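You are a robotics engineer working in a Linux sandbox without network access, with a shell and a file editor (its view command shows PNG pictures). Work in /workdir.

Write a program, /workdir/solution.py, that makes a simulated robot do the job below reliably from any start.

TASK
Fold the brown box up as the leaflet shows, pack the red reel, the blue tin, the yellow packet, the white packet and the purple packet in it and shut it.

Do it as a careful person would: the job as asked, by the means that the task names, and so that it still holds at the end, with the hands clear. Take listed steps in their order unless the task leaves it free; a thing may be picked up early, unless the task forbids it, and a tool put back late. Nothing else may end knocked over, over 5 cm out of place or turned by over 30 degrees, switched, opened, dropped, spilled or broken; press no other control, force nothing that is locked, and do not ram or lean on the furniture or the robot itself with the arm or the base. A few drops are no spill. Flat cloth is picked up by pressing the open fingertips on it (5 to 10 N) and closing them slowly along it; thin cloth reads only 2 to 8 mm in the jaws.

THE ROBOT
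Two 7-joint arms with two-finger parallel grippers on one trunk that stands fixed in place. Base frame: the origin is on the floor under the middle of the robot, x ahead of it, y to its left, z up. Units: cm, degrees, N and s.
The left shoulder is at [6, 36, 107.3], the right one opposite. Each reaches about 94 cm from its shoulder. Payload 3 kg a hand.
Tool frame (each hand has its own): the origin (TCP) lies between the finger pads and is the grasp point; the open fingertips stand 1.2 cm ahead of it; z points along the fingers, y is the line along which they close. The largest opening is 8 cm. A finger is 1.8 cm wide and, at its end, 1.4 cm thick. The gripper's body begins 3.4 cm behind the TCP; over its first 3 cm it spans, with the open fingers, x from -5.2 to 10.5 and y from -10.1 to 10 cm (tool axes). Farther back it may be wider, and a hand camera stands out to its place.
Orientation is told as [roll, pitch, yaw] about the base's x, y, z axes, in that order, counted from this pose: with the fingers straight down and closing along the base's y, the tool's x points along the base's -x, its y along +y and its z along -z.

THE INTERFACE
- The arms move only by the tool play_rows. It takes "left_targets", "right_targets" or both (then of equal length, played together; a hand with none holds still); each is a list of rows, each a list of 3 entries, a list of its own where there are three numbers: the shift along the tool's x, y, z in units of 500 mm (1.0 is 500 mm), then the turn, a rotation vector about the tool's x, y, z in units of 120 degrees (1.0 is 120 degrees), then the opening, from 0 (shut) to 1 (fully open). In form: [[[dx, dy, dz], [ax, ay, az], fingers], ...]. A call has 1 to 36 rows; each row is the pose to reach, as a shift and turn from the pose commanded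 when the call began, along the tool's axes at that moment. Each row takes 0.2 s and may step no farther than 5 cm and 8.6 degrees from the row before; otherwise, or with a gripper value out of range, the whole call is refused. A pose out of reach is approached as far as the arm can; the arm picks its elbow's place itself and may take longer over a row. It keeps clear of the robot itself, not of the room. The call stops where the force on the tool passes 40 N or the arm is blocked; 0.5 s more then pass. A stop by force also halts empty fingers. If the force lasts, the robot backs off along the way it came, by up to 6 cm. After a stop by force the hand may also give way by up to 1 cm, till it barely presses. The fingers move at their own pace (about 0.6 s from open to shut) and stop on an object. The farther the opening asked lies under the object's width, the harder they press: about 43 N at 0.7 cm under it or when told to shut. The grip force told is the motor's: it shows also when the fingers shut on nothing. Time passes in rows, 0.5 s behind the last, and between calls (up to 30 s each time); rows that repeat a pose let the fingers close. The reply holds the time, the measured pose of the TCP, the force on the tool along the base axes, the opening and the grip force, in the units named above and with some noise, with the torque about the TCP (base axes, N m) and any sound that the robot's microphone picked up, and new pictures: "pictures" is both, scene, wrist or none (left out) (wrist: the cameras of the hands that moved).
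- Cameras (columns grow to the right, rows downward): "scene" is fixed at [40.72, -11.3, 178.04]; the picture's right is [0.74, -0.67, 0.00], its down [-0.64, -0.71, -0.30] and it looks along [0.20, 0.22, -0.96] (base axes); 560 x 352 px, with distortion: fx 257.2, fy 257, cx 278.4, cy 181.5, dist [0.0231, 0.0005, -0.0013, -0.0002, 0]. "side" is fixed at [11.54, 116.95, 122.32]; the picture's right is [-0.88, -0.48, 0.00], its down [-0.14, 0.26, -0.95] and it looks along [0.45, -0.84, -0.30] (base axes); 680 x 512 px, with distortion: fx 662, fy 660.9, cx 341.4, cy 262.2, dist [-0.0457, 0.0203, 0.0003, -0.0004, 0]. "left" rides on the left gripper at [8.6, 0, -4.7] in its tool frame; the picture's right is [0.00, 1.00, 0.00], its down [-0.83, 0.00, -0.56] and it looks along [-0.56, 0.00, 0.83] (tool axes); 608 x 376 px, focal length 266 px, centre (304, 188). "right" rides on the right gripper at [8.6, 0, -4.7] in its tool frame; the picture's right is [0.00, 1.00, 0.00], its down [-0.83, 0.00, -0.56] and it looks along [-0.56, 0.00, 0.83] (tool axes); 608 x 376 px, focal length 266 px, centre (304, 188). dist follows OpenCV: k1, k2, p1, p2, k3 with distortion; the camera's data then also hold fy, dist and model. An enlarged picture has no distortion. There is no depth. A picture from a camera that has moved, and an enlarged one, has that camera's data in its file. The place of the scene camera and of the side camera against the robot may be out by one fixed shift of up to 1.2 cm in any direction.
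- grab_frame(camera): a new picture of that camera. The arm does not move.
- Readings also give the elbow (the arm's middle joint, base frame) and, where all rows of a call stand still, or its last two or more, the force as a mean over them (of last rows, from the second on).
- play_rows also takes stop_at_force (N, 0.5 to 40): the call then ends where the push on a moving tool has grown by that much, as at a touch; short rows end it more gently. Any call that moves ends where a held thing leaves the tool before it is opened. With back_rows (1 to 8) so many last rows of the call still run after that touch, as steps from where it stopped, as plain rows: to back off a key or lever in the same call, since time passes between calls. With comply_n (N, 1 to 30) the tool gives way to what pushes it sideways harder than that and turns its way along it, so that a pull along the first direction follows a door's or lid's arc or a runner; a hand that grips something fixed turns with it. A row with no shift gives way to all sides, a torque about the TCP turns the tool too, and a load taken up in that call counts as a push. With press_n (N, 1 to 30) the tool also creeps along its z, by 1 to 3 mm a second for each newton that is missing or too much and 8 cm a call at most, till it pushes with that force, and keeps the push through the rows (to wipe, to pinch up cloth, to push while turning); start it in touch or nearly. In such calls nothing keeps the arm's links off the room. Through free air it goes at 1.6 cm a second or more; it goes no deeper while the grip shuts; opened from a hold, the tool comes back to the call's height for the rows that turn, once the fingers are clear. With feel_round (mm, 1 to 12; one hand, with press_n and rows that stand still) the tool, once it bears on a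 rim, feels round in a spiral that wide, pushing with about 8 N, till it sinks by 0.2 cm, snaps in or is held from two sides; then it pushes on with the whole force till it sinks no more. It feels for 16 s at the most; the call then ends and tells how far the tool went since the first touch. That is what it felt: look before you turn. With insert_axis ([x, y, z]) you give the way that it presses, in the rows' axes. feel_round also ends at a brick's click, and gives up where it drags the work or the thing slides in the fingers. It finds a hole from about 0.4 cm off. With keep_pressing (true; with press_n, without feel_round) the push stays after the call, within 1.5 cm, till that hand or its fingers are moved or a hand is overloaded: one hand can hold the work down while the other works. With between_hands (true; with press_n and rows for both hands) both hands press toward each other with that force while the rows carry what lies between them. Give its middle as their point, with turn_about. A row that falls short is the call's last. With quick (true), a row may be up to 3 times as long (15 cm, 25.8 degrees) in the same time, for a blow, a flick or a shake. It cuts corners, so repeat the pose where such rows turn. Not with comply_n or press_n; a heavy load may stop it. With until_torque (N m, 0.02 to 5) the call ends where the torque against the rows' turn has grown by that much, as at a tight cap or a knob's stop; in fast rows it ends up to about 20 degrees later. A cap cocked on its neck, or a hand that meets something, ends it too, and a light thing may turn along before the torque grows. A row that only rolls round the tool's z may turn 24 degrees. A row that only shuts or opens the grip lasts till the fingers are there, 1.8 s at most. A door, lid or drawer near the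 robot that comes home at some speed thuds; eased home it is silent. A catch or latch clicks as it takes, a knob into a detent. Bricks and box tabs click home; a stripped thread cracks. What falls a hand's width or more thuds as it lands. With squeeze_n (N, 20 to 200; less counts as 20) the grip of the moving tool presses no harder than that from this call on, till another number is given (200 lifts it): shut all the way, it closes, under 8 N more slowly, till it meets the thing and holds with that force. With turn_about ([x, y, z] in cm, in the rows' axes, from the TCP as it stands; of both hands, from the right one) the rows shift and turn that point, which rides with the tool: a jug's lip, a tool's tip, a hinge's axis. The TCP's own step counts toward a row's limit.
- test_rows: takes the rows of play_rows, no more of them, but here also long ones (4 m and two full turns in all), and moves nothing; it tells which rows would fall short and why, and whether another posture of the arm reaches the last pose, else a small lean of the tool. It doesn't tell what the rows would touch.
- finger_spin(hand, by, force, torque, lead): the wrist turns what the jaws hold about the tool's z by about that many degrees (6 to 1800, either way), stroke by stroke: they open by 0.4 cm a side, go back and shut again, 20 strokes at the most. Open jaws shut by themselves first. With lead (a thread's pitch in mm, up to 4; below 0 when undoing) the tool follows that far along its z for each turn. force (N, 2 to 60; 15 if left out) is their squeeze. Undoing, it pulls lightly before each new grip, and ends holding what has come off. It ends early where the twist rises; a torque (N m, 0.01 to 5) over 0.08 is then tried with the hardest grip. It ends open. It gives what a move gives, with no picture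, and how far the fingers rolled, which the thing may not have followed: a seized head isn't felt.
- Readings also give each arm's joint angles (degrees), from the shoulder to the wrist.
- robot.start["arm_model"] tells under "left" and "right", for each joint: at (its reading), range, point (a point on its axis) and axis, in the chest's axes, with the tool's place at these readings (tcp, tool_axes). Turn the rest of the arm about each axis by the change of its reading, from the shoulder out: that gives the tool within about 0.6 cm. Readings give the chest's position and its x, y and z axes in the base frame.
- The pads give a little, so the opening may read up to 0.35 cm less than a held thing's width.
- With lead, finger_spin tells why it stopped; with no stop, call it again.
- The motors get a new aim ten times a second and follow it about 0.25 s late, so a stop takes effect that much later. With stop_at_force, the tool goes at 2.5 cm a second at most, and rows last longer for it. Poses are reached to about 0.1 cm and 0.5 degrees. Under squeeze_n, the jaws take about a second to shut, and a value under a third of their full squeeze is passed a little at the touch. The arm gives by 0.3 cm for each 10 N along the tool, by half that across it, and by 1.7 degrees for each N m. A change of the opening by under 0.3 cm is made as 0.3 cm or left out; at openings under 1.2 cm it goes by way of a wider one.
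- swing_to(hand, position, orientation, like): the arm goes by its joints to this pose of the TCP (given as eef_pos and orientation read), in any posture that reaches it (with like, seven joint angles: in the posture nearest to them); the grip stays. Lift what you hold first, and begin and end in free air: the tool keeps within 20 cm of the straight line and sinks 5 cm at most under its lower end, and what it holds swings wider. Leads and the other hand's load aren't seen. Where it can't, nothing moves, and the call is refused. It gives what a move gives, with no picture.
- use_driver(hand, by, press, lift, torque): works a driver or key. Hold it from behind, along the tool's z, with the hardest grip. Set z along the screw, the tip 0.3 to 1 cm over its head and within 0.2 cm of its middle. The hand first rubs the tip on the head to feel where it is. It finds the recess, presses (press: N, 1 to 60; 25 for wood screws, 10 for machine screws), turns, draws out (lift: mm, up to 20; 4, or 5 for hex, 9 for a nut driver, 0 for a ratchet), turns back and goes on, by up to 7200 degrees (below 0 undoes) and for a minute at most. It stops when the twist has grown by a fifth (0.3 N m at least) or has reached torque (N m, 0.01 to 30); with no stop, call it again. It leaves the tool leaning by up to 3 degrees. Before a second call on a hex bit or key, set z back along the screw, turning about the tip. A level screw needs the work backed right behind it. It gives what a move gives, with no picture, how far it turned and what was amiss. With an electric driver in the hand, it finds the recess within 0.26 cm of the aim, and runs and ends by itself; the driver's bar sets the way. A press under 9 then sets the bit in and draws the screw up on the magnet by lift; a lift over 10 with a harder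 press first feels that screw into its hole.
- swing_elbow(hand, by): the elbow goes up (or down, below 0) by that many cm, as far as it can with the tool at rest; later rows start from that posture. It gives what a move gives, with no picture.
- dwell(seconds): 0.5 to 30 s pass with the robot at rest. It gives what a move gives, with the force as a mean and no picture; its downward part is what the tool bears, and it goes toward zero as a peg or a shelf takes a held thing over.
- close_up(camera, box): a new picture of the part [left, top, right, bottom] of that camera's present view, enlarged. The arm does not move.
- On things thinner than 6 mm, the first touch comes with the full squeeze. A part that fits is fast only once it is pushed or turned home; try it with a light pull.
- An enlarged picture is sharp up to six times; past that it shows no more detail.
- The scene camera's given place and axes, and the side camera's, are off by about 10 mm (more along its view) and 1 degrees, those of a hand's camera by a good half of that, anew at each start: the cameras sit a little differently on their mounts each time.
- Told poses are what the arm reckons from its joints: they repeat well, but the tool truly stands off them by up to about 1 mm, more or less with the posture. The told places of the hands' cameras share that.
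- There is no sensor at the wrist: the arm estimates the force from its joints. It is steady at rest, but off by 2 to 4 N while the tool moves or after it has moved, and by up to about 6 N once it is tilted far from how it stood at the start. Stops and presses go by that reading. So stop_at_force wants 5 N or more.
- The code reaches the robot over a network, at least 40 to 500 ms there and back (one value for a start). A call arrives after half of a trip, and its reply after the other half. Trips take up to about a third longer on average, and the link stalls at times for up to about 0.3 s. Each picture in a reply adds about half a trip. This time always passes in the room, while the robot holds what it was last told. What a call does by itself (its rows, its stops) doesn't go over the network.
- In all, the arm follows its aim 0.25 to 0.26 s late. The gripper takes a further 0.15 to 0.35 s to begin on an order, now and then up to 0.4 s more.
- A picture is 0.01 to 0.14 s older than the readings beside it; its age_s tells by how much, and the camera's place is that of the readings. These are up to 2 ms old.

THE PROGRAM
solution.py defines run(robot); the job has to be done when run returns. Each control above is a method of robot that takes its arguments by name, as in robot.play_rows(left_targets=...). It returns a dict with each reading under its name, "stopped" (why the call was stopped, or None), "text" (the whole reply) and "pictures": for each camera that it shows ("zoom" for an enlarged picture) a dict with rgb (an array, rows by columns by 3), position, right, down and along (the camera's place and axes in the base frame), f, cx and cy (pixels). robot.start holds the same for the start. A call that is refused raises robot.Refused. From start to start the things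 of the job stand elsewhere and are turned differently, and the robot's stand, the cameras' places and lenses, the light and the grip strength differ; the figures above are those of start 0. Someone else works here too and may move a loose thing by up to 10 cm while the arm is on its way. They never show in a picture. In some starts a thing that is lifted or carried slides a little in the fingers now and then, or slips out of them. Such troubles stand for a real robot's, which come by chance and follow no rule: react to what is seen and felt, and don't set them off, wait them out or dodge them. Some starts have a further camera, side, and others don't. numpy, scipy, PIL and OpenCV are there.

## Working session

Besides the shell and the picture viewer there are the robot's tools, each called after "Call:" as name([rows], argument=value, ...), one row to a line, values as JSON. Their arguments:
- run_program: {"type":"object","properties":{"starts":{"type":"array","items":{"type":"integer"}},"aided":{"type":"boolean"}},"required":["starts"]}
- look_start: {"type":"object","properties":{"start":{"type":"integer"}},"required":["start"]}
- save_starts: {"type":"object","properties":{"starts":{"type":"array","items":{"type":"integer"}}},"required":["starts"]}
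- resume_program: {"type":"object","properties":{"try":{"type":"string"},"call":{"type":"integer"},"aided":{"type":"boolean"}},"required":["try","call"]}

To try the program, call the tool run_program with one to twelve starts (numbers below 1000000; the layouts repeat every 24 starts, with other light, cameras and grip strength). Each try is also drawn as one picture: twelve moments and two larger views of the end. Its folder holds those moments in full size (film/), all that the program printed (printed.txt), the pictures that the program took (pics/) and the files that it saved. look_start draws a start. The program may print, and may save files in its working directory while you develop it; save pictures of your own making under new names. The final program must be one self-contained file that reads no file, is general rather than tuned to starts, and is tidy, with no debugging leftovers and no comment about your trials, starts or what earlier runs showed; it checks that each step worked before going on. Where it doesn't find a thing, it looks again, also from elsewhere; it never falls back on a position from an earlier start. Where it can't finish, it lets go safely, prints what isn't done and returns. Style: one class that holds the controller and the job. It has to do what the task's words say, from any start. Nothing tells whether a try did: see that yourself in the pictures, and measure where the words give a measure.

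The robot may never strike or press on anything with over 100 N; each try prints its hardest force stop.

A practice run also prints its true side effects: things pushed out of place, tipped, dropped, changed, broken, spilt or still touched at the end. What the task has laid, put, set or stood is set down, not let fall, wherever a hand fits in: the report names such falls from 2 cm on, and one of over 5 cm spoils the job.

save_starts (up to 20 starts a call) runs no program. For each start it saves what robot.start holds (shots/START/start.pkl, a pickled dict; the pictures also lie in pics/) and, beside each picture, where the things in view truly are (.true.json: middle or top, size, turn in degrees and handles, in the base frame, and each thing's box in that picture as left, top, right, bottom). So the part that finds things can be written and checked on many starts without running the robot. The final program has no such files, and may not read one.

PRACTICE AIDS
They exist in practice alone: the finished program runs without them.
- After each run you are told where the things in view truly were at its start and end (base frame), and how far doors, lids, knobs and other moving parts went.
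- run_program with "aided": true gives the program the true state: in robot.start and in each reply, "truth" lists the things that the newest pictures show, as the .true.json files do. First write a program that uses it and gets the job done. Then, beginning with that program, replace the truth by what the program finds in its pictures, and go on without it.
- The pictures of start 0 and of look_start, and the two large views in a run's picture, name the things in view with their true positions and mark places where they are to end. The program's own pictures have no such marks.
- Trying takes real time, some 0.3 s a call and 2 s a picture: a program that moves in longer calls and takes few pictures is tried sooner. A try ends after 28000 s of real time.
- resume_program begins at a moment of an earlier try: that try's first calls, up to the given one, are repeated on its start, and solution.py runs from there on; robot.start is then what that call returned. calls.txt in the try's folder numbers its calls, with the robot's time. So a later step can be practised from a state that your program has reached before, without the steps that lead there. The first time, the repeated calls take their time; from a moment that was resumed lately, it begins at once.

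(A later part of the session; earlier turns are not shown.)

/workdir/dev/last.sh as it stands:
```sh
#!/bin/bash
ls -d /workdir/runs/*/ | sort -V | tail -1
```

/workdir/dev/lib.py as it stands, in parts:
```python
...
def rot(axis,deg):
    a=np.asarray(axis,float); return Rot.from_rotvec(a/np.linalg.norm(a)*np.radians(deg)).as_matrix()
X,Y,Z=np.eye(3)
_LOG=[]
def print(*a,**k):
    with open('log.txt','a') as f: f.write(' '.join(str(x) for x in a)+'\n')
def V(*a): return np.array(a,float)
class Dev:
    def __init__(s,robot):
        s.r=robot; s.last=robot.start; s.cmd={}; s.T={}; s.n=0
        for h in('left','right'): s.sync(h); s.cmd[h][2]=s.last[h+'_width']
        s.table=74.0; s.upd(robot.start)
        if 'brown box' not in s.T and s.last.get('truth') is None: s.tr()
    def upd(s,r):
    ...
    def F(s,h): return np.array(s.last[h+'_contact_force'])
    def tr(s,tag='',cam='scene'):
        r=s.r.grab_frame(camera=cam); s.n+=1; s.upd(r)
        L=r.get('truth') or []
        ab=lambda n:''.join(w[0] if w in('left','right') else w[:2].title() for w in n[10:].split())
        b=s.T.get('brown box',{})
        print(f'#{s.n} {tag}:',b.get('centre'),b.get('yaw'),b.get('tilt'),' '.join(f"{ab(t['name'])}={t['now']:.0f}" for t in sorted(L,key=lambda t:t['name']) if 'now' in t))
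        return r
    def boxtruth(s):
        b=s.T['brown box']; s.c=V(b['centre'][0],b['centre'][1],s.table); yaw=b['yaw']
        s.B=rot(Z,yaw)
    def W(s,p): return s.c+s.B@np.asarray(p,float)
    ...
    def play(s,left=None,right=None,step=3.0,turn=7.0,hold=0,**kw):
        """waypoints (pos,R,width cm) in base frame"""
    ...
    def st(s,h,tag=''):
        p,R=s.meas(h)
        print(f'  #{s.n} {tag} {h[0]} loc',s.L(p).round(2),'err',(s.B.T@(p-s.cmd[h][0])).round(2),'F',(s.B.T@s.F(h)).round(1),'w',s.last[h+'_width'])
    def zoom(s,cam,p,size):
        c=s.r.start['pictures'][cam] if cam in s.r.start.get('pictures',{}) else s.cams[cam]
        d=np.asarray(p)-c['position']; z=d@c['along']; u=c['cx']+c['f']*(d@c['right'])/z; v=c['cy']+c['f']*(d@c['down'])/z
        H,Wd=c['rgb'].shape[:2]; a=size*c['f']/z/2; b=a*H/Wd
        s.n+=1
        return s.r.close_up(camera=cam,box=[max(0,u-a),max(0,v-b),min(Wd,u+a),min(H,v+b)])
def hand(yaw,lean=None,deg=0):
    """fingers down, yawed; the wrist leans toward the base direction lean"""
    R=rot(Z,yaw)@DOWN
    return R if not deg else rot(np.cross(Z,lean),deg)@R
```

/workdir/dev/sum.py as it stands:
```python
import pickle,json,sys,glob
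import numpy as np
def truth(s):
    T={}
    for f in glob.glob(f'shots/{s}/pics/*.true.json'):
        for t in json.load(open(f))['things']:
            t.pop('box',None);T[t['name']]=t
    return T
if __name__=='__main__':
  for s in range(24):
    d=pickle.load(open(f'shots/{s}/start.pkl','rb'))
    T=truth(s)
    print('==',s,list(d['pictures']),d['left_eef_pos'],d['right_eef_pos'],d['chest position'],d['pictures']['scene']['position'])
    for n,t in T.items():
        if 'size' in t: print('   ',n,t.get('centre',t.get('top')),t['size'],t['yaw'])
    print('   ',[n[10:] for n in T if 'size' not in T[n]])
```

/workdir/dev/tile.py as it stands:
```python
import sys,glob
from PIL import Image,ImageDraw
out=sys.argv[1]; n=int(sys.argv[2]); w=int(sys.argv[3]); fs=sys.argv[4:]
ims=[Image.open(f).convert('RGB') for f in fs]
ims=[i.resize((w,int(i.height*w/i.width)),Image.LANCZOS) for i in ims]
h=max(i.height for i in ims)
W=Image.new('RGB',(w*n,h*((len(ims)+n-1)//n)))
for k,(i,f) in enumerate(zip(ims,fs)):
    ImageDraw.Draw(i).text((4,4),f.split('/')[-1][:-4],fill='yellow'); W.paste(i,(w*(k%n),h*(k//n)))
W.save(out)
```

```bash
cd /workdir
cat > dev/e3.py <<'E'
def tipz(a): return 1.2*np.cos(np.radians(a))+.9*np.sin(np.radians(a))
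def run(robot):
    d=Dev(robot); d.boxtruth(); by=d.T['brown box']['yaw']-180
    R=hand(by+0); p=d.W([0,5,1.5])
    d.play(right=[(p+V(0,0,12),R,8),(p+V(0,0,.6),R,8)],left=[(V(45,30,100),hand(0),8)],hold=2)
    d.play(right=[(p-V(0,0,.4),R,8)],step=.2,hold=3); d.st('right','press')
    d.c=V(58,-2,74); d.B=rot(Z,160); by=-20
    d.play(right=[(d.W([0,5,1.1]),hand(by),8)],step=.6,turn=2,hold=2); d.st('right','dragged')
    d.play(right=[(d.W([0,5,8]),hand(by),8)]); d.tr('dragged'); d.boxtruth(); by=d.T['brown box']['yaw']-180
    RL=hand(by); RR=hand(by+180); O=8
    def P(s,x,z): return d.W([s*x,0,z])
    d.play(right=[(P(-1,17.2,8),hand(by+90),O),(P(-1,17.2,8),RR,O)])
    d.play(left=[(P(1,17.2,8),RL,O),(P(1,17.2,1.8),RL,O)],right=[(P(-1,17.2,8),RR,O),(P(-1,17.2,1.8),RR,O)],hold=2)
    d.play(left=[(P(1,17.2,1.2),RL,O)],right=[(P(-1,17.2,1.2),RR,O)],hold=3); d.st('left'); d.st('right')
    print(d.last['left_joint angles'],d.last['right_joint angles'])
    for x in (16.4,16.2,16.0):
        d.play(left=[(P(1,x,1.2),RL,O)],right=[(P(-1,x,1.2),RR,O)],step=.2,hold=3); d.st('left',x); d.st('right')
    a0=0
    for a in (10,20,35,50,70):
        t=np.radians(np.linspace(a0,a,5)[1:]); a0=a
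        xs=10.15+.9-.4+5.35*np.cos(t); zs=1.2+5.35*np.sin(t)
        d.play(left=[(P(1,x,z),RL,O) for x,z in zip(xs,zs)],right=[(P(-1,x,z),RR,O) for x,z in zip(xs,zs)],step=.3,hold=2); d.st('left',a); d.st('right'); d.tr()
    d.zoom('side',d.W([0,0,5]),50)
    for a in (90,108):
        t=np.radians(a); h=4.2; x=10.15+h/np.tan(t)+.9+.15-.15
        d.play(left=[(P(1,x,1.2+h),RL,O)],right=[(P(-1,x,1.2+h),RR,O)],step=.3,hold=2); d.st('left',a); d.st('right'); d.tr()
        d.play(left=[(P(1,15,1.2+h),RL,O)],right=[(P(-1,15,1.2+h),RR,O)],step=.5,hold=2); d.st('left',a); d.st('right'); d.tr('released')
    robot.dwell(seconds=20); d.n+=1; d.tr('later')
    d.zoom('side',d.W([0,0,5]),50)
E
cat dev/lib.py dev/e3.py > solution.py
```

```text
(no output)
```

Call:
run_program(starts=[18], aided=true)

```text
start 18: the program ran to its end; ended at 73 s after 33 calls; force stops 0; side effects: none; picture: runs/012_start18/film.png
truly, at the start (base frame, cm): brown box middle [62.7, -2.3, 74.1], turned 174.0 degrees; red reel middle [55.1, 31.9, 74.9], turned 101.0 degrees; brown box inside top [62.7, -2.5, 74.3], turned 174.0 degrees; blue tin middle [82.2, 17.5, 74.9], turned 138.0 degrees; yellow packet middle [85.5, 4.7, 74.9], turned -98.0 degrees; white packet middle [63.6, -46.1, 74.8], turned -78.0 degrees; purple packet middle [74.8, -43.0, 74.9], turned 38.0 degrees; brown box lid middle [60.4, -24.3, 74.1], turned to 0.0 degrees (shut 90.0, open 0.0); brown box inner wall middle [64.5, 14.8, 74.1], turned to -0.0 degrees (shut 90.0, open 0.0); brown box wall top middle [64.2, 11.9, 74.1], turned to -0.0 degrees (shut 90.0, open 0.0); brown box front wall middle [63.8, 9.0, 74.1], turned to -0.0 degrees (shut 90.0, open 0.0); brown box lid flap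 middle [59.3, -34.6, 74.1], turned to 0.0 degrees (shut 90.0, open 0.0); brown box right front ear middle [51.1, 10.2, 74.1], turned to -0.0 degrees (shut 90.0, open 0.0); brown box back wall middle [61.5, -13.6, 74.1], turned to -0.0 degrees (shut 90.0, open 0.0); brown box right lid wing middle [48.7, -23.5, 74.1], turned to 0.0 degrees (shut 90.0, open 0.0); brown box left lid wing middle [72.1, -25.9, 74.1], turned to 0.0 degrees (shut 90.0, open 0.0)
truly, at the end (base frame, cm): brown box middle [58.9, -2.0, 74.2], turned 170.0 degrees; red reel middle [55.1, 31.9, 74.9], turned 101.0 degrees; brown box inside top [58.9, -2.1, 74.3], turned 170.0 degrees; blue tin middle [82.2, 17.5, 74.9], turned 138.0 degrees; yellow packet middle [85.5, 4.7, 74.9], turned -98.0 degrees; white packet middle [63.6, -46.1, 74.8], turned -78.0 degrees; purple packet middle [74.8, -43.0, 74.9], turned 38.0 degrees; brown box left side middle [71.5, -4.1, 74.2], turned to 1.2 degrees (shut 90.0, open 0.0); brown box right side middle [46.3, 0.2, 74.2], turned to 0.2 degrees (shut 90.0, open 0.0); brown box left front ear middle [73.4, 7.0, 74.2], turned to 0.0 degrees (shut 90.0, open 0.0); brown box right front ear middle [48.2, 11.3, 74.2], turned to 0.2 degrees (shut 90.0, open 0.0); brown box right back ear middle [44.4, -10.9, 74.2], turned to 0.1 degrees (shut 90.0, open 0.0); brown box left back ear middle [69.6, -15.2, 74.2], turned to -0.0 degrees (shut 90.0, open 0.0); brown box front wall middle [60.8, 9.2, 74.2], turned to 0.9 degrees (shut 90.0, open 0.0); brown box back wall middle [57.0, -13.1, 74.2], turned to -0.1 degrees (shut 90.0, open 0.0); brown box wall top middle [61.3, 12.1, 74.2], turned to 0.6 degrees (shut 90.0, open 0.0)
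truly, parts that move: brown box lid turns from 90 (shut) to 0 (open) degrees: 0 at the start, 0 to 0 on the way, 0 at the end; brown box inner wall turns from 90 (shut) to 0 (open) degrees: -0 at the start, -0 to -0 on the way, -0 at the end; brown box wall top turns from 90 (shut) to 0 (open) degrees: -0 at the start, -0 to 0.6 on the way, 0.6 at the end; brown box front wall turns from 90 (shut) to 0 (open) degrees: -0 at the start, -0 to 0.9 on the way, 0.9 at the end; brown box lid flap turns from 90 (shut) to 0 (open) degrees: 0 at the start, 0 to 0 on the way, 0 at the end; brown box right front ear turns from 90 (shut) to 0 (open) degrees: -0 at the start, -0 to 0.2 on the way, 0.2 at the end; brown box back wall turns from 90 (shut) to 0 (open) degrees: -0 at the start, -1.6 to -0 on the way, -0.1 at the end; brown box right lid wing turns from 90 (shut) to 0 (open) degrees: 0 at the start, 0 to 0 on the way, 0 at the end
```

```bash
cd /workdir; R=$(dev/last.sh); cat $R/log.txt | cut -c1-150;  python3 dev/tile.py dev/t.png 2 600 $R/pics/*zoom.png
```

```text
  #2 press r loc [-0.04  4.93  1.52] err [-0.04 -0.07  0.42] F [2.4 1.8 7.9] w 7.99
  #3 dragged r loc [-0.19  4.9   1.53] err [-0.19 -0.1   0.43] F [-1.1 -0.6  6.5] w 7.99
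#5 dragged: [58.6, -1.7, 74.2] 171.0 0 BaWa=-0 FrWa=0 lBaEa=0 lSi=0 Li=0 rBaEa=0 rFrEa=0 rSi=0 WaTo=0
  #8  l loc [17.26 -0.04  1.22] err [ 0.06 -0.04  0.02] F [0.3 1.2 3.3] w 7.99
  #8  r loc [-17.2   -0.02   1.21] err [ 0.   -0.02  0.01] F [ 0.4 -1.2  0.9] w 7.99
[33.8, 30.1, 8.4, 134.4, -15.1, 16.3, 46.5] [6.5, 70.4, 30.1, 60.7, -34.4, 56.9, -133.0]
  #9 16.4 l loc [16.45 -0.02  1.22] err [ 0.05 -0.02  0.02] F [2.1 2.  3.1] w 7.99
  #9  r loc [-16.35  -0.02   1.23] err [ 0.05 -0.02  0.03] F [ 0.5 -0.9 -0.4] w 7.99
  #10 16.2 l loc [16.35 -0.    1.21] err [ 0.15 -0.    0.01] F [5.2 0.7 2.9] w 7.99
  #10  r loc [-1.628e+01  1.000e-02  1.250e+00] err [-0.08  0.01  0.05] F [-2.4 -1.  -0.9] w 7.99
  #11 16.0 l loc [16.34  0.04  1.18] err [ 0.34  0.04 -0.02] F [10.3  0.2  3.8] w 7.99
  #11  r loc [-16.27   0.1    1.3 ] err [-0.27  0.1   0.1 ] F [-7.4 -1.3 -0.8] w 7.99
  #12 10 l loc [16.35  0.03  2.01] err [ 0.43  0.03 -0.12] F [8.2 1.6 0.7] w 7.99
  #12  r loc [-16.26   0.16   2.25] err [-0.35  0.16  0.12] F [-8.3 -0.8 -1.6] w 7.99
#13 : [58.5, -1.8, 75.1] 171.0 0 BaWa=-1 FrWa=-0 lBaEa=0 lFrEa=0 lSi=-0 rBaEa=0 rFrEa=0 rSi=-0 WaTo=0
  #14 20 l loc [16.25  0.    2.82] err [ 0.57  0.   -0.21] F [14.3  0.4 -0.5] w 7.99
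  #14  r loc [-16.29   0.21   3.28] err [-0.62  0.21  0.25] F [-14.2  -1.   -1.6] w 7.99
#15 : [58.6, -1.8, 76.0] 171.0 1 BaWa=-2 FrWa=-0 lBaEa=0 lFrEa=0 lSi=-0 rBaEa=0 rFrEa=0 rSi=-0 WaTo=0
  #16 35 l loc [15.02 -0.03  4.26] err [-0.01 -0.03 -0.01] F [0.  1.1 0.2] w 7.99
  #16  r loc [-1.504e+01  1.000e-02  4.240e+00] err [-0.    0.01 -0.03] F [ 1.3 -1.1 -0.7] w 7.99
#17 : [58.9, -2.0, 74.2] 170.0 0 BaWa=-0 FrWa=1 lBaEa=-0 lFrEa=0 lSi=1 rBaEa=0 rFrEa=0 rSi=0 WaTo=1
  #18 50 l loc [14.15 -0.04  5.29] err [ 0.06 -0.04 -0.01] F [ 1.4 -1.1  1. ] w 7.99
  #18  r loc [-14.13  -0.02   5.3 ] err [-0.04 -0.02  0.  ] F [ 0.3 -0.2 -0.8] w 7.99
#19 : [58.9, -2.0, 74.2] 170.0 0 BaWa=-0 FrWa=1 lBaEa=-0 lFrEa=0 lSi=1 rBaEa=0 rFrEa=0 rSi=0 WaTo=1
  #20 70 l loc [12.52 -0.06  6.23] err [ 0.04 -0.06  0.  ] F [ 0.4 -0.7  2.8] w 7.99
  #20  r loc [-12.46  -0.03   6.27] err [ 0.02 -0.03  0.04] F [ 0.7 -0.3 -0.5] w 7.99
#21 : [58.9, -2.0, 74.2] 170.0 0 BaWa=-0 FrWa=1 lBaEa=-0 lFrEa=0 lSi=1 rBaEa=0 rFrEa=0 rSi=0 WaTo=1
  #23 90 l loc [11.06 -0.04  5.42] err [ 0.01 -0.04  0.02] F [1.2 1.  2.2] w 7.99
  #23  r loc [-11.07   0.02   5.41] err [-0.02  0.02  0.01] F [ 0.4 -0.   0.3] w 7.99
#24 : [58.9, -2.0, 74.2] 170.0 0 BaWa=-0 FrWa=1 lBaEa=-0 lFrEa=0 lSi=1 rBaEa=0 rFrEa=0 rSi=0 WaTo=1
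  #25 90 l loc [15.01 -0.02  5.45] err [ 0.01 -0.02  0.05] F [-0.4 -0.8  0.9] w 7.99
  #25  r loc [-14.99  -0.03   5.36] err [ 0.01 -0.03 -0.04] F [ 0.8  0.1 -1.3] w 7.99
#26 released: [58.9, -2.0, 74.2] 170.0 0 BaWa=-0 FrWa=1 lBaEa=-0 lFrEa=0 lSi=1 rBaEa=0 rFrEa=0 rSi=0 WaTo=1
  #27 108 l loc [ 9.73 -0.04  5.39] err [ 0.04 -0.04 -0.01] F [1.4 0.2 1.8] w 7.99
  #27  r loc [-9.7  0.   5.4] err [-0.01  0.    0.  ] F [ 0.3 -0.2 -0.5] w 7.99
#28 : [58.9, -2.0, 74.2] 170.0 0 BaWa=-0 FrWa=1 lBaEa=-0 lFrEa=0 lSi=1 rBaEa=0 rFrEa=0 rSi=0 WaTo=1
  #29 108 l loc [15.01 -0.04  5.41] err [ 0.01 -0.04  0.01] F [0.2 0.4 0.2] w 7.99
  #29  r loc [-14.99  -0.02   5.41] err [ 0.01 -0.02  0.01] F [ 0.6 -0.3 -2. ] w 7.99
#30 released: [58.9, -2.0, 74.2] 170.0 0 BaWa=-0 FrWa=1 lBaEa=-0 lFrEa=0 lSi=1 rBaEa=0 rFrEa=0 rSi=0 WaTo=1
#32 later: [58.9, -2.0, 74.2] 170.0 0 BaWa=-0 FrWa=1 lBaEa=-0 lFrEa=0 lSi=1 rBaEa=0 rFrEa=0 rSi=0 WaTo=1
```

```bash
cd /workdir
python3 - <<'E'
s=open('dev/lib.py').read()
s=s.replace("c=s.r.start['pictures'][cam] if cam in s.r.start.get('pictures',{}) else s.cams[cam]","if cam not in s.cams: s.cams[cam]=s.r.grab_frame(camera=cam)['pictures'][cam]; s.n+=1\n        c=s.cams[cam]")
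s=s.replace("s.T={}; s.n=0","s.T={}; s.n=0; s.cams=dict(robot.start.get('pictures') or {})")
s=s.replace("if 'brown box' not in s.T and s.last.get('truth') is None: s.tr()","if 'brown box' not in s.T or 'scene' not in s.cams: s.tr('start')")
s=s.replace("X,Y,Z=np.eye(3)","X,Y,Z=np.eye(3)\nnp.set_printoptions(suppress=True)")
s+='''
def tipz(a): return 1.2*np.cos(np.radians(a))+.9*np.sin(np.radians(a))
'''
open('dev/lib.py','w').write(s)
E
cat > dev/e4.py <<'E'
def pinch_lift(d,h,sx,y,yaw,press=.8,maxroll=33):
    out=d.B@V(sx,0,0); R0=hand(yaw); w=7.2
    xi=15.5+.35-w
    def pose(phi,w,dz=0,xi=xi):
        Rr=rot(np.cross(out,Z),phi)
        piv=d.W([sx*(xi-1.2),y,.3+dz])
        return piv+Rr@(out*(1.2+w/2)+Z*1.2),Rr@R0,w
    d.play(**{h:[pose(-1.5,w,7),pose(-1.5,w,.5)]},hold=2)
    d.play(**{h:[pose(-1.5,w,-press)]},step=.25,hold=2); d.st(h,'press')
    p,R,_=pose(-1.5,w-.35,-press)
    d.play(**{h:[(p,R,w-.7)]},hold=5); d.st(h,'shut'); print(d.last[h+'_finger_force'])
    for phi,ww in((6,w-.7),(12,w-1.0),(19,w-1.0),(26,w-1.3),(maxroll,w-1.6)):
        p,R,_=pose(phi,ww+.35,-press)
        d.play(**{h:[(p,R,ww)]},turn=2,hold=2); d.st(h,phi); print('   ',d.last[h+'_finger_force'],d.last[h+'_wrist_torque']); d.tr()
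    d.zoom('side',d.W([sx*12,y,3]),25)
    p,R,_=pose(phi,ww,1)
    d.play(**{h:[(None,None,8)]},hold=2)
    d.play(**{h:[(p+Z*8,R,8)]}); d.tr('released')
    d.play(**{h:[(p+Z*12,R0,8)]})
def run(robot):
    d=Dev(robot); d.boxtruth(); by=d.T['brown box']['yaw']-180
    d.play(right=[(V(58,-25,92),hand(90),8)],left=[(V(50,25,92),hand(-90),8)])
    pinch_lift(d,'left',1,0,by-90)
    d.play(left=[(V(50,25,92),hand(-90),8)]); d.boxtruth(); by=d.T['brown box']['yaw']-180
    pinch_lift(d,'right',-1,0,by+90)
E
cat dev/lib.py dev/e4.py > solution.py
```

```text
(no output)
```

Call:
resume_program(try="012_start18", call=4, aided=true)

```text
start 18: the program ran to its end; ended at 63 s after 40 calls; force stops 0; side effects: none; picture: runs/013_start18/film.png
truly, at the start (base frame, cm): brown box middle [62.7, -2.3, 74.1], turned 174.0 degrees; red reel middle [55.1, 31.9, 74.9], turned 101.0 degrees; brown box inside top [62.7, -2.5, 74.3], turned 174.0 degrees; blue tin middle [82.2, 17.5, 74.9], turned 138.0 degrees; yellow packet middle [85.5, 4.7, 74.9], turned -98.0 degrees; white packet middle [63.6, -46.1, 74.8], turned -78.0 degrees; purple packet middle [74.8, -43.0, 74.9], turned 38.0 degrees; brown box lid middle [60.4, -24.3, 74.1], turned to 0.0 degrees (shut 90.0, open 0.0); brown box inner wall middle [64.5, 14.8, 74.1], turned to -0.0 degrees (shut 90.0, open 0.0); brown box wall top middle [64.2, 11.9, 74.1], turned to -0.0 degrees (shut 90.0, open 0.0); brown box front wall middle [63.8, 9.0, 74.1], turned to -0.0 degrees (shut 90.0, open 0.0); brown box lid flap middle [59.3, -34.6, 74.1], turned to 0.0 degrees (shut 90.0, open 0.0); brown box right front ear middle [51.1, 10.2, 74.1], turned to -0.0 degrees (shut 90.0, open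 0.0); brown box back wall middle [61.5, -13.6, 74.1], turned to -0.0 degrees (shut 90.0, open 0.0); brown box right lid wing middle [48.7, -23.5, 74.1], turned to 0.0 degrees (shut 90.0, open 0.0); brown box left lid wing middle [72.1, -25.9, 74.1], turned to 0.0 degrees (shut 90.0, open 0.0)
truly, at the end (base frame, cm): brown box middle [58.9, -2.0, 74.2], turned 171.0 degrees; red reel middle [55.1, 31.9, 74.9], turned 101.0 degrees; brown box inside top [58.9, -2.1, 74.3], turned 171.0 degrees; blue tin middle [82.2, 17.5, 74.9], turned 138.0 degrees; yellow packet middle [85.5, 4.7, 74.9], turned -98.0 degrees; white packet middle [63.6, -46.1, 74.8], turned -78.0 degrees; purple packet middle [74.8, -43.0, 74.9], turned 38.0 degrees; brown box left side middle [71.6, -4.0, 74.2], turned to 0.3 degrees (shut 90.0, open 0.0); brown box left back ear middle [69.8, -15.1, 74.2], turned to 0.0 degrees (shut 90.0, open 0.0); brown box left front ear middle [73.4, 7.1, 74.2], turned to 0.0 degrees (shut 90.0, open 0.0); brown box right front ear middle [48.1, 11.2, 74.4], turned to 0.0 degrees (shut 90.0, open 0.0); brown box back wall middle [57.1, -13.1, 74.2], turned to 0.0 degrees (shut 90.0, open 0.0); brown box front wall middle [60.8, 9.2, 74.2], turned to 0.0 degrees (shut 90.0, open 0.0); brown box inner wall middle [61.7, 15.1, 74.2], turned to -0.0 degrees (shut 90.0, open 0.0); brown box wall top middle [61.2, 12.2, 74.2], turned to -0.0 degrees (shut 90.0, open 0.0); brown box left lid wing middle [67.0, -26.0, 74.2], turned to 0.0 degrees (shut 90.0, open 0.0)
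truly, parts that move: brown box lid turns from 90 (shut) to 0 (open) degrees: 0 at the start, 0 to 0 on the way, 0 at the end; brown box inner wall turns from 90 (shut) to 0 (open) degrees: -0 at the start, -0 to -0 on the way, -0 at the end; brown box wall top turns from 90 (shut) to 0 (open) degrees: -0 at the start, -0 to -0 on the way, -0 at the end; brown box front wall turns from 90 (shut) to 0 (open) degrees: -0 at the start, -0 to -0 on the way, 0 at the end; brown box lid flap turns from 90 (shut) to 0 (open) degrees: 0 at the start, 0 to 0 on the way, 0 at the end; brown box right front ear turns from 90 (shut) to 0 (open) degrees: -0 at the start, -0 to -0 on the way, 0 at the end; brown box back wall turns from 90 (shut) to 0 (open) degrees: -0 at the start, -0 to -0 on the way, 0 at the end; brown box right lid wing turns from 90 (shut) to 0 (open) degrees: 0 at the start, 0 to 0 on the way, 0 at the end
```

```bash
cd /workdir; R=$(dev/last.sh); echo $R; cat $R/log.txt | cut -c1-130;  python3 dev/tile.py dev/t.png 2 600 $R/pics/*zoom.png
```

```text
/workdir/runs/013_start18/
#1 start: [58.6, -1.7, 74.2] 171.0 0 BaWa=-0 FrWa=0 lBaEa=0 lSi=0 Li=0 rBaEa=0 rFrEa=0 rSi=0 WaTo=0
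  #4 press l loc [12.26  0.08  1.36] err [-0.02  0.08  0.79] F [ 5.6 -4.3 18.2] w 7.25
  #5 shut l loc [12.1   0.11  1.35] err [-0.    0.11  0.77] F [ 5.  -0.9 17.6] w 6.62
6.6
  #6 6 l loc [11.9   0.1   1.82] err [-0.02  0.1   0.64] F [ 2.4 -2.9 14.7] w 6.6
    5.0 [-0.32, -0.67, -0.02]
#7 : [58.6, -1.8, 74.1] 171.0 0 BaWa=0 FrWa=0 lLiWi=0 Li=-0 LiFl=0 rBaEa=0 rFrEa=0 rSi=9 WaTo=0
  #8 12 l loc [11.5   0.15  2.22] err [-0.08  0.15  0.62] F [ 5.5 -2.9 15.7] w 6.38
    8.7 [-0.29, -0.87, 0.01]
#9 : [58.9, -1.9, 74.1] 171.0 0 BaWa=0 FrWa=0 lLiWi=0 Li=-0 LiFl=0 rBaEa=0 rFrEa=0 rSi=17 WaTo=0
  #10 19 l loc [11.12  0.14  2.75] err [-0.17  0.14  0.66] F [ 2.1  0.7 14.8] w 6.12
    0.0 [-0.14, -0.74, -0.19]
#11 : [58.8, -1.9, 74.1] 171.0 0 BaWa=0 FrWa=0 lLiWi=0 Li=-0 LiFl=0 rBaEa=0 rFrEa=0 rSi=6 WaTo=0
  #12 26 l loc [10.75  0.12  3.11] err [-0.06  0.12  0.64] F [ 2.3 -1.7 14.6] w 5.9
    0.1 [-0.28, -0.26, 0.09]
#13 : [58.8, -1.9, 74.1] 171.0 0 BaWa=0 FrWa=0 lLiWi=0 Li=-0 LiFl=0 rBaEa=0 rFrEa=0 rSi=6 WaTo=0
  #14 33 l loc [10.21  0.13  3.39] err [-0.09  0.13  0.61] F [ 5.1 -1.4 17.5] w 5.45
    0.0 [-0.27, -0.76, -0.05]
#15 : [58.7, -1.9, 74.1] 171.0 0 BaWa=0 FrWa=0 InWa=-0 lLiWi=0 Li=-0 rBaEa=0 rFrEa=0 rSi=6 WaTo=0
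#20 released: [59.8, -2.2, 74.2] 170.0 0 BaWa=-0 FrWa=0 lLiWi=0 Li=0 LiFl=0 rBaEa=0 rFrEa=0 rSi=6 WaTo=-0
  #24 press r loc [-12.38  -0.07   1.39] err [-0.1  -0.07  0.82] F [ 3.   1.9 12.2] w 7.2
  #25 shut r loc [-12.24  -0.1    1.37] err [-0.13 -0.1   0.79] F [ 0.3  0.8 11.2] w 6.6
4.1
  #26 6 r loc [-12.03  -0.1    1.83] err [-0.1  -0.1   0.65] F [-0.   0.8 10.6] w 6.48
    0.1 [0.36, 0.69, -0.24]
#27 : [59.9, -2.1, 74.1] 170.0 0 BaWa=0 FrWa=0 InWa=-0 lBaEa=0 lFrEa=0 lLiWi=0 lSi=0 rFrEa=0 WaTo=-0
  #28 12 r loc [-11.72  -0.1    2.3 ] err [-0.14 -0.1   0.7 ] F [-1.1  0.3  9.1] w 6.14
    0.0 [0.21, 0.54, -0.23]
#29 : [59.9, -2.1, 74.1] 170.0 0 BaWa=0 FrWa=0 InWa=-0 lBaEa=0 lFrEa=0 lLiWi=0 lSi=0 rFrEa=0 WaTo=-0
  #30 19 r loc [-11.44  -0.09   2.77] err [-0.15 -0.09  0.68] F [-0.6  0.1  8.1] w 6.14
    0.2 [0.16, 0.45, -0.08]
#31 : [59.9, -2.1, 74.1] 170.0 0 BaWa=0 FrWa=0 InWa=-0 lBaEa=0 lFrEa=0 lLiWi=0 lSi=0 rFrEa=0 WaTo=-0
  #32 26 r loc [-10.96  -0.08   3.19] err [-0.15 -0.08  0.72] F [-3.5  0.3  9.1] w 5.93
    0.0 [0.21, 0.2, -0.24]
#33 : [59.9, -2.1, 74.1] 170.0 0 BaWa=0 FrWa=0 InWa=-0 lBaEa=0 lFrEa=0 lLiWi=0 lSi=0 rFrEa=0 WaTo=0
  #34 33 r loc [-10.45  -0.1    3.46] err [-0.15 -0.1   0.68] F [-2.4  0.2 10.3] w 5.52
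    0.2 [0.29, 0.15, -0.41]
#35 : [60.0, -2.1, 74.1] 170.0 0 BaWa=0 FrWa=0 InWa=-0 lBaEa=0 lFrEa=0 lLiWi=0 lSi=0 rFrEa=0 WaTo=-0
#39 released: [58.9, -2.0, 74.2] 171.0 0 BaWa=0 FrWa=0 InWa=-0 lBaEa=0 lFrEa=0 lLiWi=0 lSi=0 rFrEa=0 WaTo=-0
```

```bash
cd /workdir
cat > dev/e5.py <<'E'
def side(d,push,hold,sx,RP,RH):
    O=8
    def P(x,z): return d.W([sx*x,0,z])
    d.play(**{push:[(P(17.2,9),RP,O),(P(17.2,1.7),RP,O)],hold:[(P(-4,9),RH,O),(P(-4,2),RH,O)]},hold=1)
    d.play(**{push:[(P(17.2,1.1),RP,O)],hold:[(P(-4,1.5-1.3),RH,O)]},step=.3,hold=3); d.st(push); d.st(hold)
    F0=d.F(push)
    for x in (16.3,15.9,15.6,15.4,15.2):
        d.play(**{push:[(P(x,1.0),RP,O)]},step=.2,hold=2); d.st(push,x)
        if sx*(d.B.T@(d.F(push)-F0))[0]>13: break
    d.st(hold)
    pre=16.35-x; a0=0
    for a in (10,20,35,50,70):
        t=np.radians(np.linspace(a0,a,5)[1:]); a0=a
        xs=10.15+.9-pre*np.clip((70-np.degrees(t))/45,.3,1)+5.3*np.cos(t); zs=1.1+np.minimum(5.3*np.sin(t),4.2)
        d.play(**{push:[(P(x,z),RP,O) for x,z in zip(xs,zs)]},step=.3,hold=2); d.st(push,a)
        if a in(20,35,70): d.tr()
    for a in (90,108):
        t=np.radians(a); h=4.2; x=10.15+h/np.tan(t)+.9+.15-.15
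        d.play(**{push:[(P(x,1.2+h),RP,O)]},step=.3,hold=2); d.st(push,a); d.tr()
        d.play(**{push:[(P(15,1.2+h),RP,O)]},step=.5,hold=2); d.st(push,a); d.tr('released')
    d.st(hold)
    d.play(**{push:[(P(17,10),RP,O)],hold:[(P(-4,2),RH,O),(P(-4,10),RH,O)]}); d.tr('off')
def run(robot):
    d=Dev(robot); d.boxtruth(); by=d.T['brown box']['yaw']-180
    RL=hand(by); RR=hand(by+180)
    d.play(right=[(d.W([-6,0,10]),hand(by+90),8),(d.W([-6,0,10]),RR,8)])
    side(d,'left','right',1,RL,RR); d.boxtruth()
    side(d,'right','left',-1,RR,RL)
    robot.dwell(seconds=20); d.n+=1; d.tr('later')
    d.zoom('side',d.W([0,0,5]),50)
E
cat dev/lib.py dev/e5.py > solution.py
```

```text
(no output)
```

Call:
resume_program(try="012_start18", call=4, aided=true)

```text
start 18: the program ran to its end; ended at 102 s after 56 calls; force stops 1, the hardest at 132 N; side effects: none; picture: runs/014_start18/film.png
truly, at the start (base frame, cm): brown box middle [62.7, -2.3, 74.1], turned 174.0 degrees; red reel middle [55.1, 31.9, 74.9], turned 101.0 degrees; brown box inside top [62.7, -2.5, 74.3], turned 174.0 degrees; blue tin middle [82.2, 17.5, 74.9], turned 138.0 degrees; yellow packet middle [85.5, 4.7, 74.9], turned -98.0 degrees; white packet middle [63.6, -46.1, 74.8], turned -78.0 degrees; purple packet middle [74.8, -43.0, 74.9], turned 38.0 degrees; brown box lid middle [60.4, -24.3, 74.1], turned to 0.0 degrees (shut 90.0, open 0.0); brown box inner wall middle [64.5, 14.8, 74.1], turned to -0.0 degrees (shut 90.0, open 0.0); brown box wall top middle [64.2, 11.9, 74.1], turned to -0.0 degrees (shut 90.0, open 0.0); brown box front wall middle [63.8, 9.0, 74.1], turned to -0.0 degrees (shut 90.0, open 0.0); brown box lid flap middle [59.3, -34.6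, 74.1], turned to 0.0 degrees (shut 90.0, open 0.0); brown box right front ear middle [51.1, 10.2, 74.1], turned to -0.0 degrees (shut 90.0, open 0.0); brown box back wall middle [61.5, -13.6, 74.1], turned to -0.0 degrees (shut 90.0, open 0.0); brown box right lid wing middle [48.7, -23.5, 74.1], turned to 0.0 degrees (shut 90.0, open 0.0); brown box left lid wing middle [72.1, -25.9, 74.1], turned to 0.0 degrees (shut 90.0, open 0.0)
truly, at the end (base frame, cm): brown box middle [63.2, -2.6, 74.2], turned 170.0 degrees; red reel middle [55.1, 31.9, 74.9], turned 101.0 degrees; brown box inside top [63.2, -2.8, 74.3], turned 170.0 degrees; blue tin middle [82.2, 17.5, 74.9], turned 138.0 degrees; yellow packet middle [85.5, 4.7, 74.9], turned -98.0 degrees; white packet middle [63.6, -46.1, 74.8], turned -78.0 degrees; purple packet middle [74.8, -43.0, 74.9], turned 38.0 degrees; brown box right side middle [50.6, -0.5, 74.2], turned to 0.0 degrees (shut 90.0, open 0.0); brown box left side middle [75.9, -4.7, 74.1], turned to -0.0 degrees (shut 90.0, open 0.0); brown box right front ear middle [52.5, 10.6, 74.2], turned to 0.1 degrees (shut 90.0, open 0.0); brown box right back ear middle [48.8, -11.6, 74.2], turned to 0.1 degrees (shut 90.0, open 0.0); brown box left front ear middle [77.7, 6.4, 74.2], turned to 0.0 degrees (shut 90.0, open 0.0); brown box left back ear middle [74.0, -15.8, 74.2], turned to 0.0 degrees (shut 90.0, open 0.0); brown box front wall middle [65.1, 8.6, 74.2], turned to 0.0 degrees (shut 90.0, open 0.0); brown box back wall middle [61.4, -13.8, 74.1], turned to -0.0 degrees (shut 90.0, open 0.0); brown box wall top middle [65.6, 11.5, 74.2], turned to -0.0 degrees (shut 90.0, open 0.0)
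truly, parts that move: brown box lid turns from 90 (shut) to 0 (open) degrees: 0 at the start, 0 to 0 on the way, 0 at the end; brown box inner wall turns from 90 (shut) to 0 (open) degrees: -0 at the start, -0 to -0 on the way, -0 at the end; brown box wall top turns from 90 (shut) to 0 (open) degrees: -0 at the start, -0 to -0 on the way, -0 at the end; brown box front wall turns from 90 (shut) to 0 (open) degrees: -0 at the start, -0 to -0 on the way, 0 at the end; brown box lid flap turns from 90 (shut) to 0 (open) degrees: 0 at the start, 0 to 0 on the way, 0 at the end; brown box right front ear turns from 90 (shut) to 0 (open) degrees: -0 at the start, -0 to 0.1 on the way, 0.1 at the end; brown box back wall turns from 90 (shut) to 0 (open) degrees: -0 at the start, -0 to -0 on the way, -0 at the end; brown box right lid wing turns from 90 (shut) to 0 (open) degrees: 0 at the start, 0 to 0 on the way, 0 at the end
```

```bash
cd /workdir; R=$(dev/last.sh); echo $R; cat $R/log.txt | cut -c1-130;  python3 dev/tile.py dev/t.png 2 600 $R/pics/*zoom.png
```

```text
/workdir/runs/014_start18/
#1 start: [58.6, -1.7, 74.2] 171.0 0 BaWa=-0 FrWa=0 lBaEa=0 lSi=0 Li=0 rBaEa=0 rFrEa=0 rSi=0 WaTo=0
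  #4  l loc [17.38  0.01  1.11] err [0.18 0.01 0.01] F [0.2 1.5 3.8] w 7.99
  #4  r loc [-4.07 -0.12  1.5 ] err [-0.07 -0.12  1.3 ] F [ 6.4  5.1 26.7] w 7.99
  #5 16.3 l loc [16.47  0.06  1.  ] err [0.17 0.06 0.  ] F [1.7 0.4 3. ] w 7.99
  #6 15.9 l loc [16.22  0.02  1.02] err [0.32 0.02 0.02] F [ 5.2 -1.9  4.3] w 7.99
  #7 15.6 l loc [16.1   0.03  1.03] err [0.5  0.03 0.03] F [ 9.2 -1.6  3. ] w 7.99
  #8 15.4 l loc [15.95  0.03  1.02] err [0.55 0.03 0.02] F [10.4 -1.3  4.5] w 7.99
  #9 15.2 l loc [15.95  0.03  1.02] err [0.75 0.03 0.02] F [10.2 -1.2  4.3] w 7.99
  #9  r loc [-4.32 -0.15  1.5 ] err [-0.32 -0.15  1.3 ] F [ 0.3  2.6 24.6] w 7.99
  #10 ! left hand out of reach, approached as far as the arm can: row 3 (row 3: the arm would meet the other arm; short by 0.4 cm 
  #10 10 l loc [15.94  0.02  1.03] err [ 0.82  0.02 -0.99] F [ 9.8 -1.1  2.3] w 7.99
  #11 ! left hand out of reach, approached as far as the arm can: row 2 (row 2: the arm would meet the other arm; short by 0.5 cm 
  #11 20 l loc [15.93  0.02  1.03] err [ 1.05  0.02 -1.88] F [ 9.7 -1.1  2. ] w 7.99
#12 : [58.9, -1.6, 74.1] 171.0 0 BaWa=0 FrWa=0 lBaEa=0 lFrEa=0 lSi=0 rBaEa=0 rFrEa=0 rSi=0 WaTo=0
  #13 ! left hand out of reach, approached as far as the arm can: row 2 (row 2: the arm would meet the other arm; short by 0.3 cm 
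  #13 35 l loc [15.92  0.03  1.03] err [ 1.42  0.03 -3.11] F [ 9.5 -1.   2.3] w 7.99
#14 : [58.9, -1.6, 74.1] 171.0 0 BaWa=0 FrWa=0 lBaEa=0 lFrEa=0 lSi=0 rBaEa=0 rFrEa=0 rSi=0 WaTo=0
  #15 ! left hand out of reach, approached as far as the arm can: row 1 (row 1: the arm would meet the other arm; short by 0.3 cm 
  #15 50 l loc [15.92  0.03  1.03] err [ 1.98  0.03 -4.13] F [ 9.5 -1.   2.1] w 7.99
  #16 ! left hand out of reach, approached as far as the arm can: row 2 (row 2: the arm would meet the other arm; short by 0.4 cm 
  #16 70 l loc [15.92  0.03  1.03] err [ 3.4   0.03 -4.27] F [ 9.3 -1.   2. ] w 7.99
#17 : [59.0, -1.6, 74.1] 171.0 0 BaWa=0 FrWa=0 lBaEa=0 lFrEa=0 lSi=0 rBaEa=0 rFrEa=0 rSi=0 WaTo=0
  #18 ! left hand out of reach, approached as far as the arm can: row 2 (row 2: the arm would meet the other arm; short by 0.6 cm 
  #18 90 l loc [15.91  0.03  1.03] err [ 4.86  0.03 -4.37] F [ 9.2 -0.9  2. ] w 7.99
#19 : [59.0, -1.6, 74.1] 171.0 0 BaWa=0 FrWa=0 lBaEa=0 lFrEa=0 lSi=0 rBaEa=0 rFrEa=0 rSi=0 WaTo=0
  #20 90 l loc [19.58  0.05  1.2 ] err [ 4.58  0.05 -4.2 ] F [-1.6  0.9  2.3] w 7.99
#21 released: [59.0, -1.6, 74.1] 171.0 0 BaWa=0 FrWa=0 lBaEa=0 lFrEa=0 lSi=0 rBaEa=0 rFrEa=0 rSi=1 WaTo=0
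  #22 ! left hand out of reach, approached as far as the arm can: row 15 (row 15: the arm would meet the other arm; short by 0.5 c
  #22 108 l loc [15.92  0.03  1.14] err [ 6.24  0.03 -4.26] F [ 8.1 -1.5  2.1] w 7.99
#23 : [59.0, -1.6, 74.1] 171.0 0 BaWa=0 FrWa=0 lBaEa=0 lFrEa=0 lSi=0 rBaEa=0 rFrEa=0 rSi=0 WaTo=-0
  #24 108 l loc [20.88  0.03  1.21] err [ 5.88  0.03 -4.19] F [0.1 1.  1.9] w 7.99
#25 released: [59.0, -1.6, 74.1] 171.0 0 BaWa=0 FrWa=0 lBaEa=0 lFrEa=0 lSi=0 rBaEa=0 rFrEa=0 rSi=0 WaTo=-0
  #25  r loc [-4.36 -0.16  1.5 ] err [-0.36 -0.16  1.3 ] F [-0.2  2.1 24.5] w 7.99
#27 off: [58.7, -1.7, 74.2] 171.0 0 BaWa=-0 FrWa=0 lBaEa=0 lFrEa=0 lSi=0 rBaEa=0 rFrEa=0 rSi=0 WaTo=-0
  #28 ! stops so far: 1, the hardest at 132 N | stopped in row 8 (left hand): the force on the tool passed its limit at 132 N (the
  #29 ! left hand out of reach, approached as far as the arm can: row 19 (row 19: the arm would meet the other arm; short by 0.5 c
  #29  r loc [-17.18  -0.03   1.59] err [ 0.02 -0.03  0.49] F [-0.3 -0.8 -1.5] w 7.99
  #29  l loc [4.77 0.26 1.56] err [0.77 0.26 1.36] F [10.   0.5 26.9] w 7.99
  #30 ! stops so far: 1, the hardest at 132 N
  #30 16.3 r loc [-16.29   0.     1.53] err [0.01 0.   0.53] F [-1.5 -0.2 -0.1] w 7.99
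  #31 ! stops so far: 1, the hardest at 132 N
  #31 15.9 r loc [-15.88  -0.04   1.53] err [ 0.02 -0.04  0.53] F [-0.3 -0.6  0.7] w 7.99
  #32 ! stops so far: 1, the hardest at 132 N
  #32 15.6 r loc [-15.55  -0.08   1.52] err [ 0.05 -0.08  0.52] F [ 0.3 -1.7  0.1] w 7.99
  #33 ! stops so far: 1, the hardest at 132 N
  #33 15.4 r loc [-15.41  -0.02   1.52] err [-0.01 -0.02  0.52] F [-0.4 -0.1  1.2] w 7.99
  #34 ! stops so far: 1, the hardest at 132 N
  #34 15.2 r loc [-15.4   -0.05   1.52] err [-0.2  -0.05  0.52] F [-0.7 -0.8  1.1] w 7.99
  #34  l loc [4.7  0.26 1.54] err [0.7  0.26 1.34] F [ 7.9  1.2 26. ] w 7.99
  #35 ! stops so far: 1, the hardest at 132 N
  #35 10 r loc [-15.28  -0.04   2.43] err [-0.16 -0.04  0.41] F [ 1.1 -0.2 -1. ] w 7.99
  #36 ! right hand out of reach, approached as far as the arm can: row 4 (row 4: the arm would meet the other arm; short by 0.4 cm
  #36 20 r loc [-15.23  -0.02   2.94] err [-0.35 -0.02  0.03] F [ 1.4 -0.2 -1.4] w 7.99
#37 : [63.2, -2.8, 74.1] 170.0 0 BaWa=0 FrWa=0 lBaEa=0 lFrEa=0 lSi=-0 rBaEa=0 rFrEa=0 rSi=0 WaTo=-0
  #38 ! right hand out of reach, approached as far as the arm can: row 2 (row 2: the arm would meet the other arm; short by 0.3 cm
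  #38 35 r loc [-15.23  -0.02   2.95] err [-0.74 -0.02 -1.19] F [ 1.3 -0.2 -1.3] w 7.99
#39 : [63.3, -2.8, 74.1] 170.0 0 BaWa=0 FrWa=0 lBaEa=0 lFrEa=0 lSi=-0 rBaEa=0 rFrEa=0 rSi=0 WaTo=-0
  #40 ! right hand out of reach, approached as far as the arm can: row 1 (row 1: the arm would meet the other arm; short by 0.3 cm
  #40 50 r loc [-15.23  -0.02   2.94] err [-1.29 -0.02 -2.22] F [ 1.4 -0.2 -1.4] w 7.99
  #41 ! right hand out of reach, approached as far as the arm can: row 2 (row 2: the arm would meet the other arm; short by 0.4 cm
  #41 70 r loc [-15.23  -0.02   2.95] err [-2.72 -0.02 -2.35] F [ 1.4 -0.2 -1.4] w 7.99
#42 : [63.3, -2.8, 74.1] 170.0 0 BaWa=0 FrWa=0 lBaEa=0 lFrEa=0 lSi=-0 rBaEa=0 rFrEa=0 rSi=0 WaTo=-0
  #43 ! right hand out of reach, approached as far as the arm can: row 2 (row 2: the arm would meet the other arm; short by 0.6 cm
  #43 90 r loc [-15.23  -0.02   2.94] err [-4.18 -0.02 -2.46] F [ 1.4 -0.2 -1.3] w 7.99
#44 : [63.3, -2.8, 74.1] 170.0 0 BaWa=0 FrWa=0 lBaEa=0 lFrEa=0 lSi=-0 rBaEa=0 rFrEa=0 rSi=0 WaTo=-0
  #45 ! stops so far: 1, the hardest at 132 N
  #45 90 r loc [-19.13  -0.02   2.92] err [-4.13 -0.02 -2.48] F [ 1.2 -0.9 -0.3] w 7.99
#46 released: [63.3, -2.8, 74.1] 170.0 0 BaWa=0 FrWa=0 lBaEa=0 lFrEa=0 lSi=-0 rBaEa=0 rFrEa=0 rSi=0 WaTo=-0
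  #47 ! right hand out of reach, approached as far as the arm can: row 15 (row 15: the arm would meet the other arm; short by 0.6 
  #47 108 r loc [-15.28  -0.02   2.9 ] err [-5.6  -0.02 -2.5 ] F [ 0.8 -0.5 -1.1] w 7.99
#48 : [63.3, -2.8, 74.1] 171.0 0 BaWa=0 FrWa=0 lBaEa=0 lFrEa=0 lSi=-0 rBaEa=0 rFrEa=0 rSi=0 WaTo=-0
  #49 ! stops so far: 1, the hardest at 132 N
  #49 108 r loc [-20.61  -0.07   2.95] err [-5.61 -0.07 -2.45] F [ 1.7 -0.  -0.7] w 7.99
#50 released: [63.3, -2.8, 74.1] 171.0 0 BaWa=0 FrWa=0 lBaEa=0 lFrEa=0 lSi=-0 rBaEa=0 rFrEa=0 rSi=0 WaTo=-0
  #50  l loc [4.62 0.26 1.57] err [0.62 0.26 1.37] F [ 6.   1.3 25.5] w 7.99
  #51 ! right hand out of reach, approached as far as the arm can: row 2 (row 2: the arm is stretched; short by 1.7 cm and 0.0 deg
#52 off: [63.2, -2.6, 74.2] 170.0 0 BaWa=-0 FrWa=0 lBaEa=0 lFrEa=0 lSi=-0 rBaEa=0 rFrEa=0 rSi=0 WaTo=-0
#54 later: [63.2, -2.6, 74.2] 170.0 0 BaWa=-0 FrWa=0 lBaEa=0 lFrEa=0 lSi=-0 rBaEa=0 rFrEa=0 rSi=0 WaTo=-0
```

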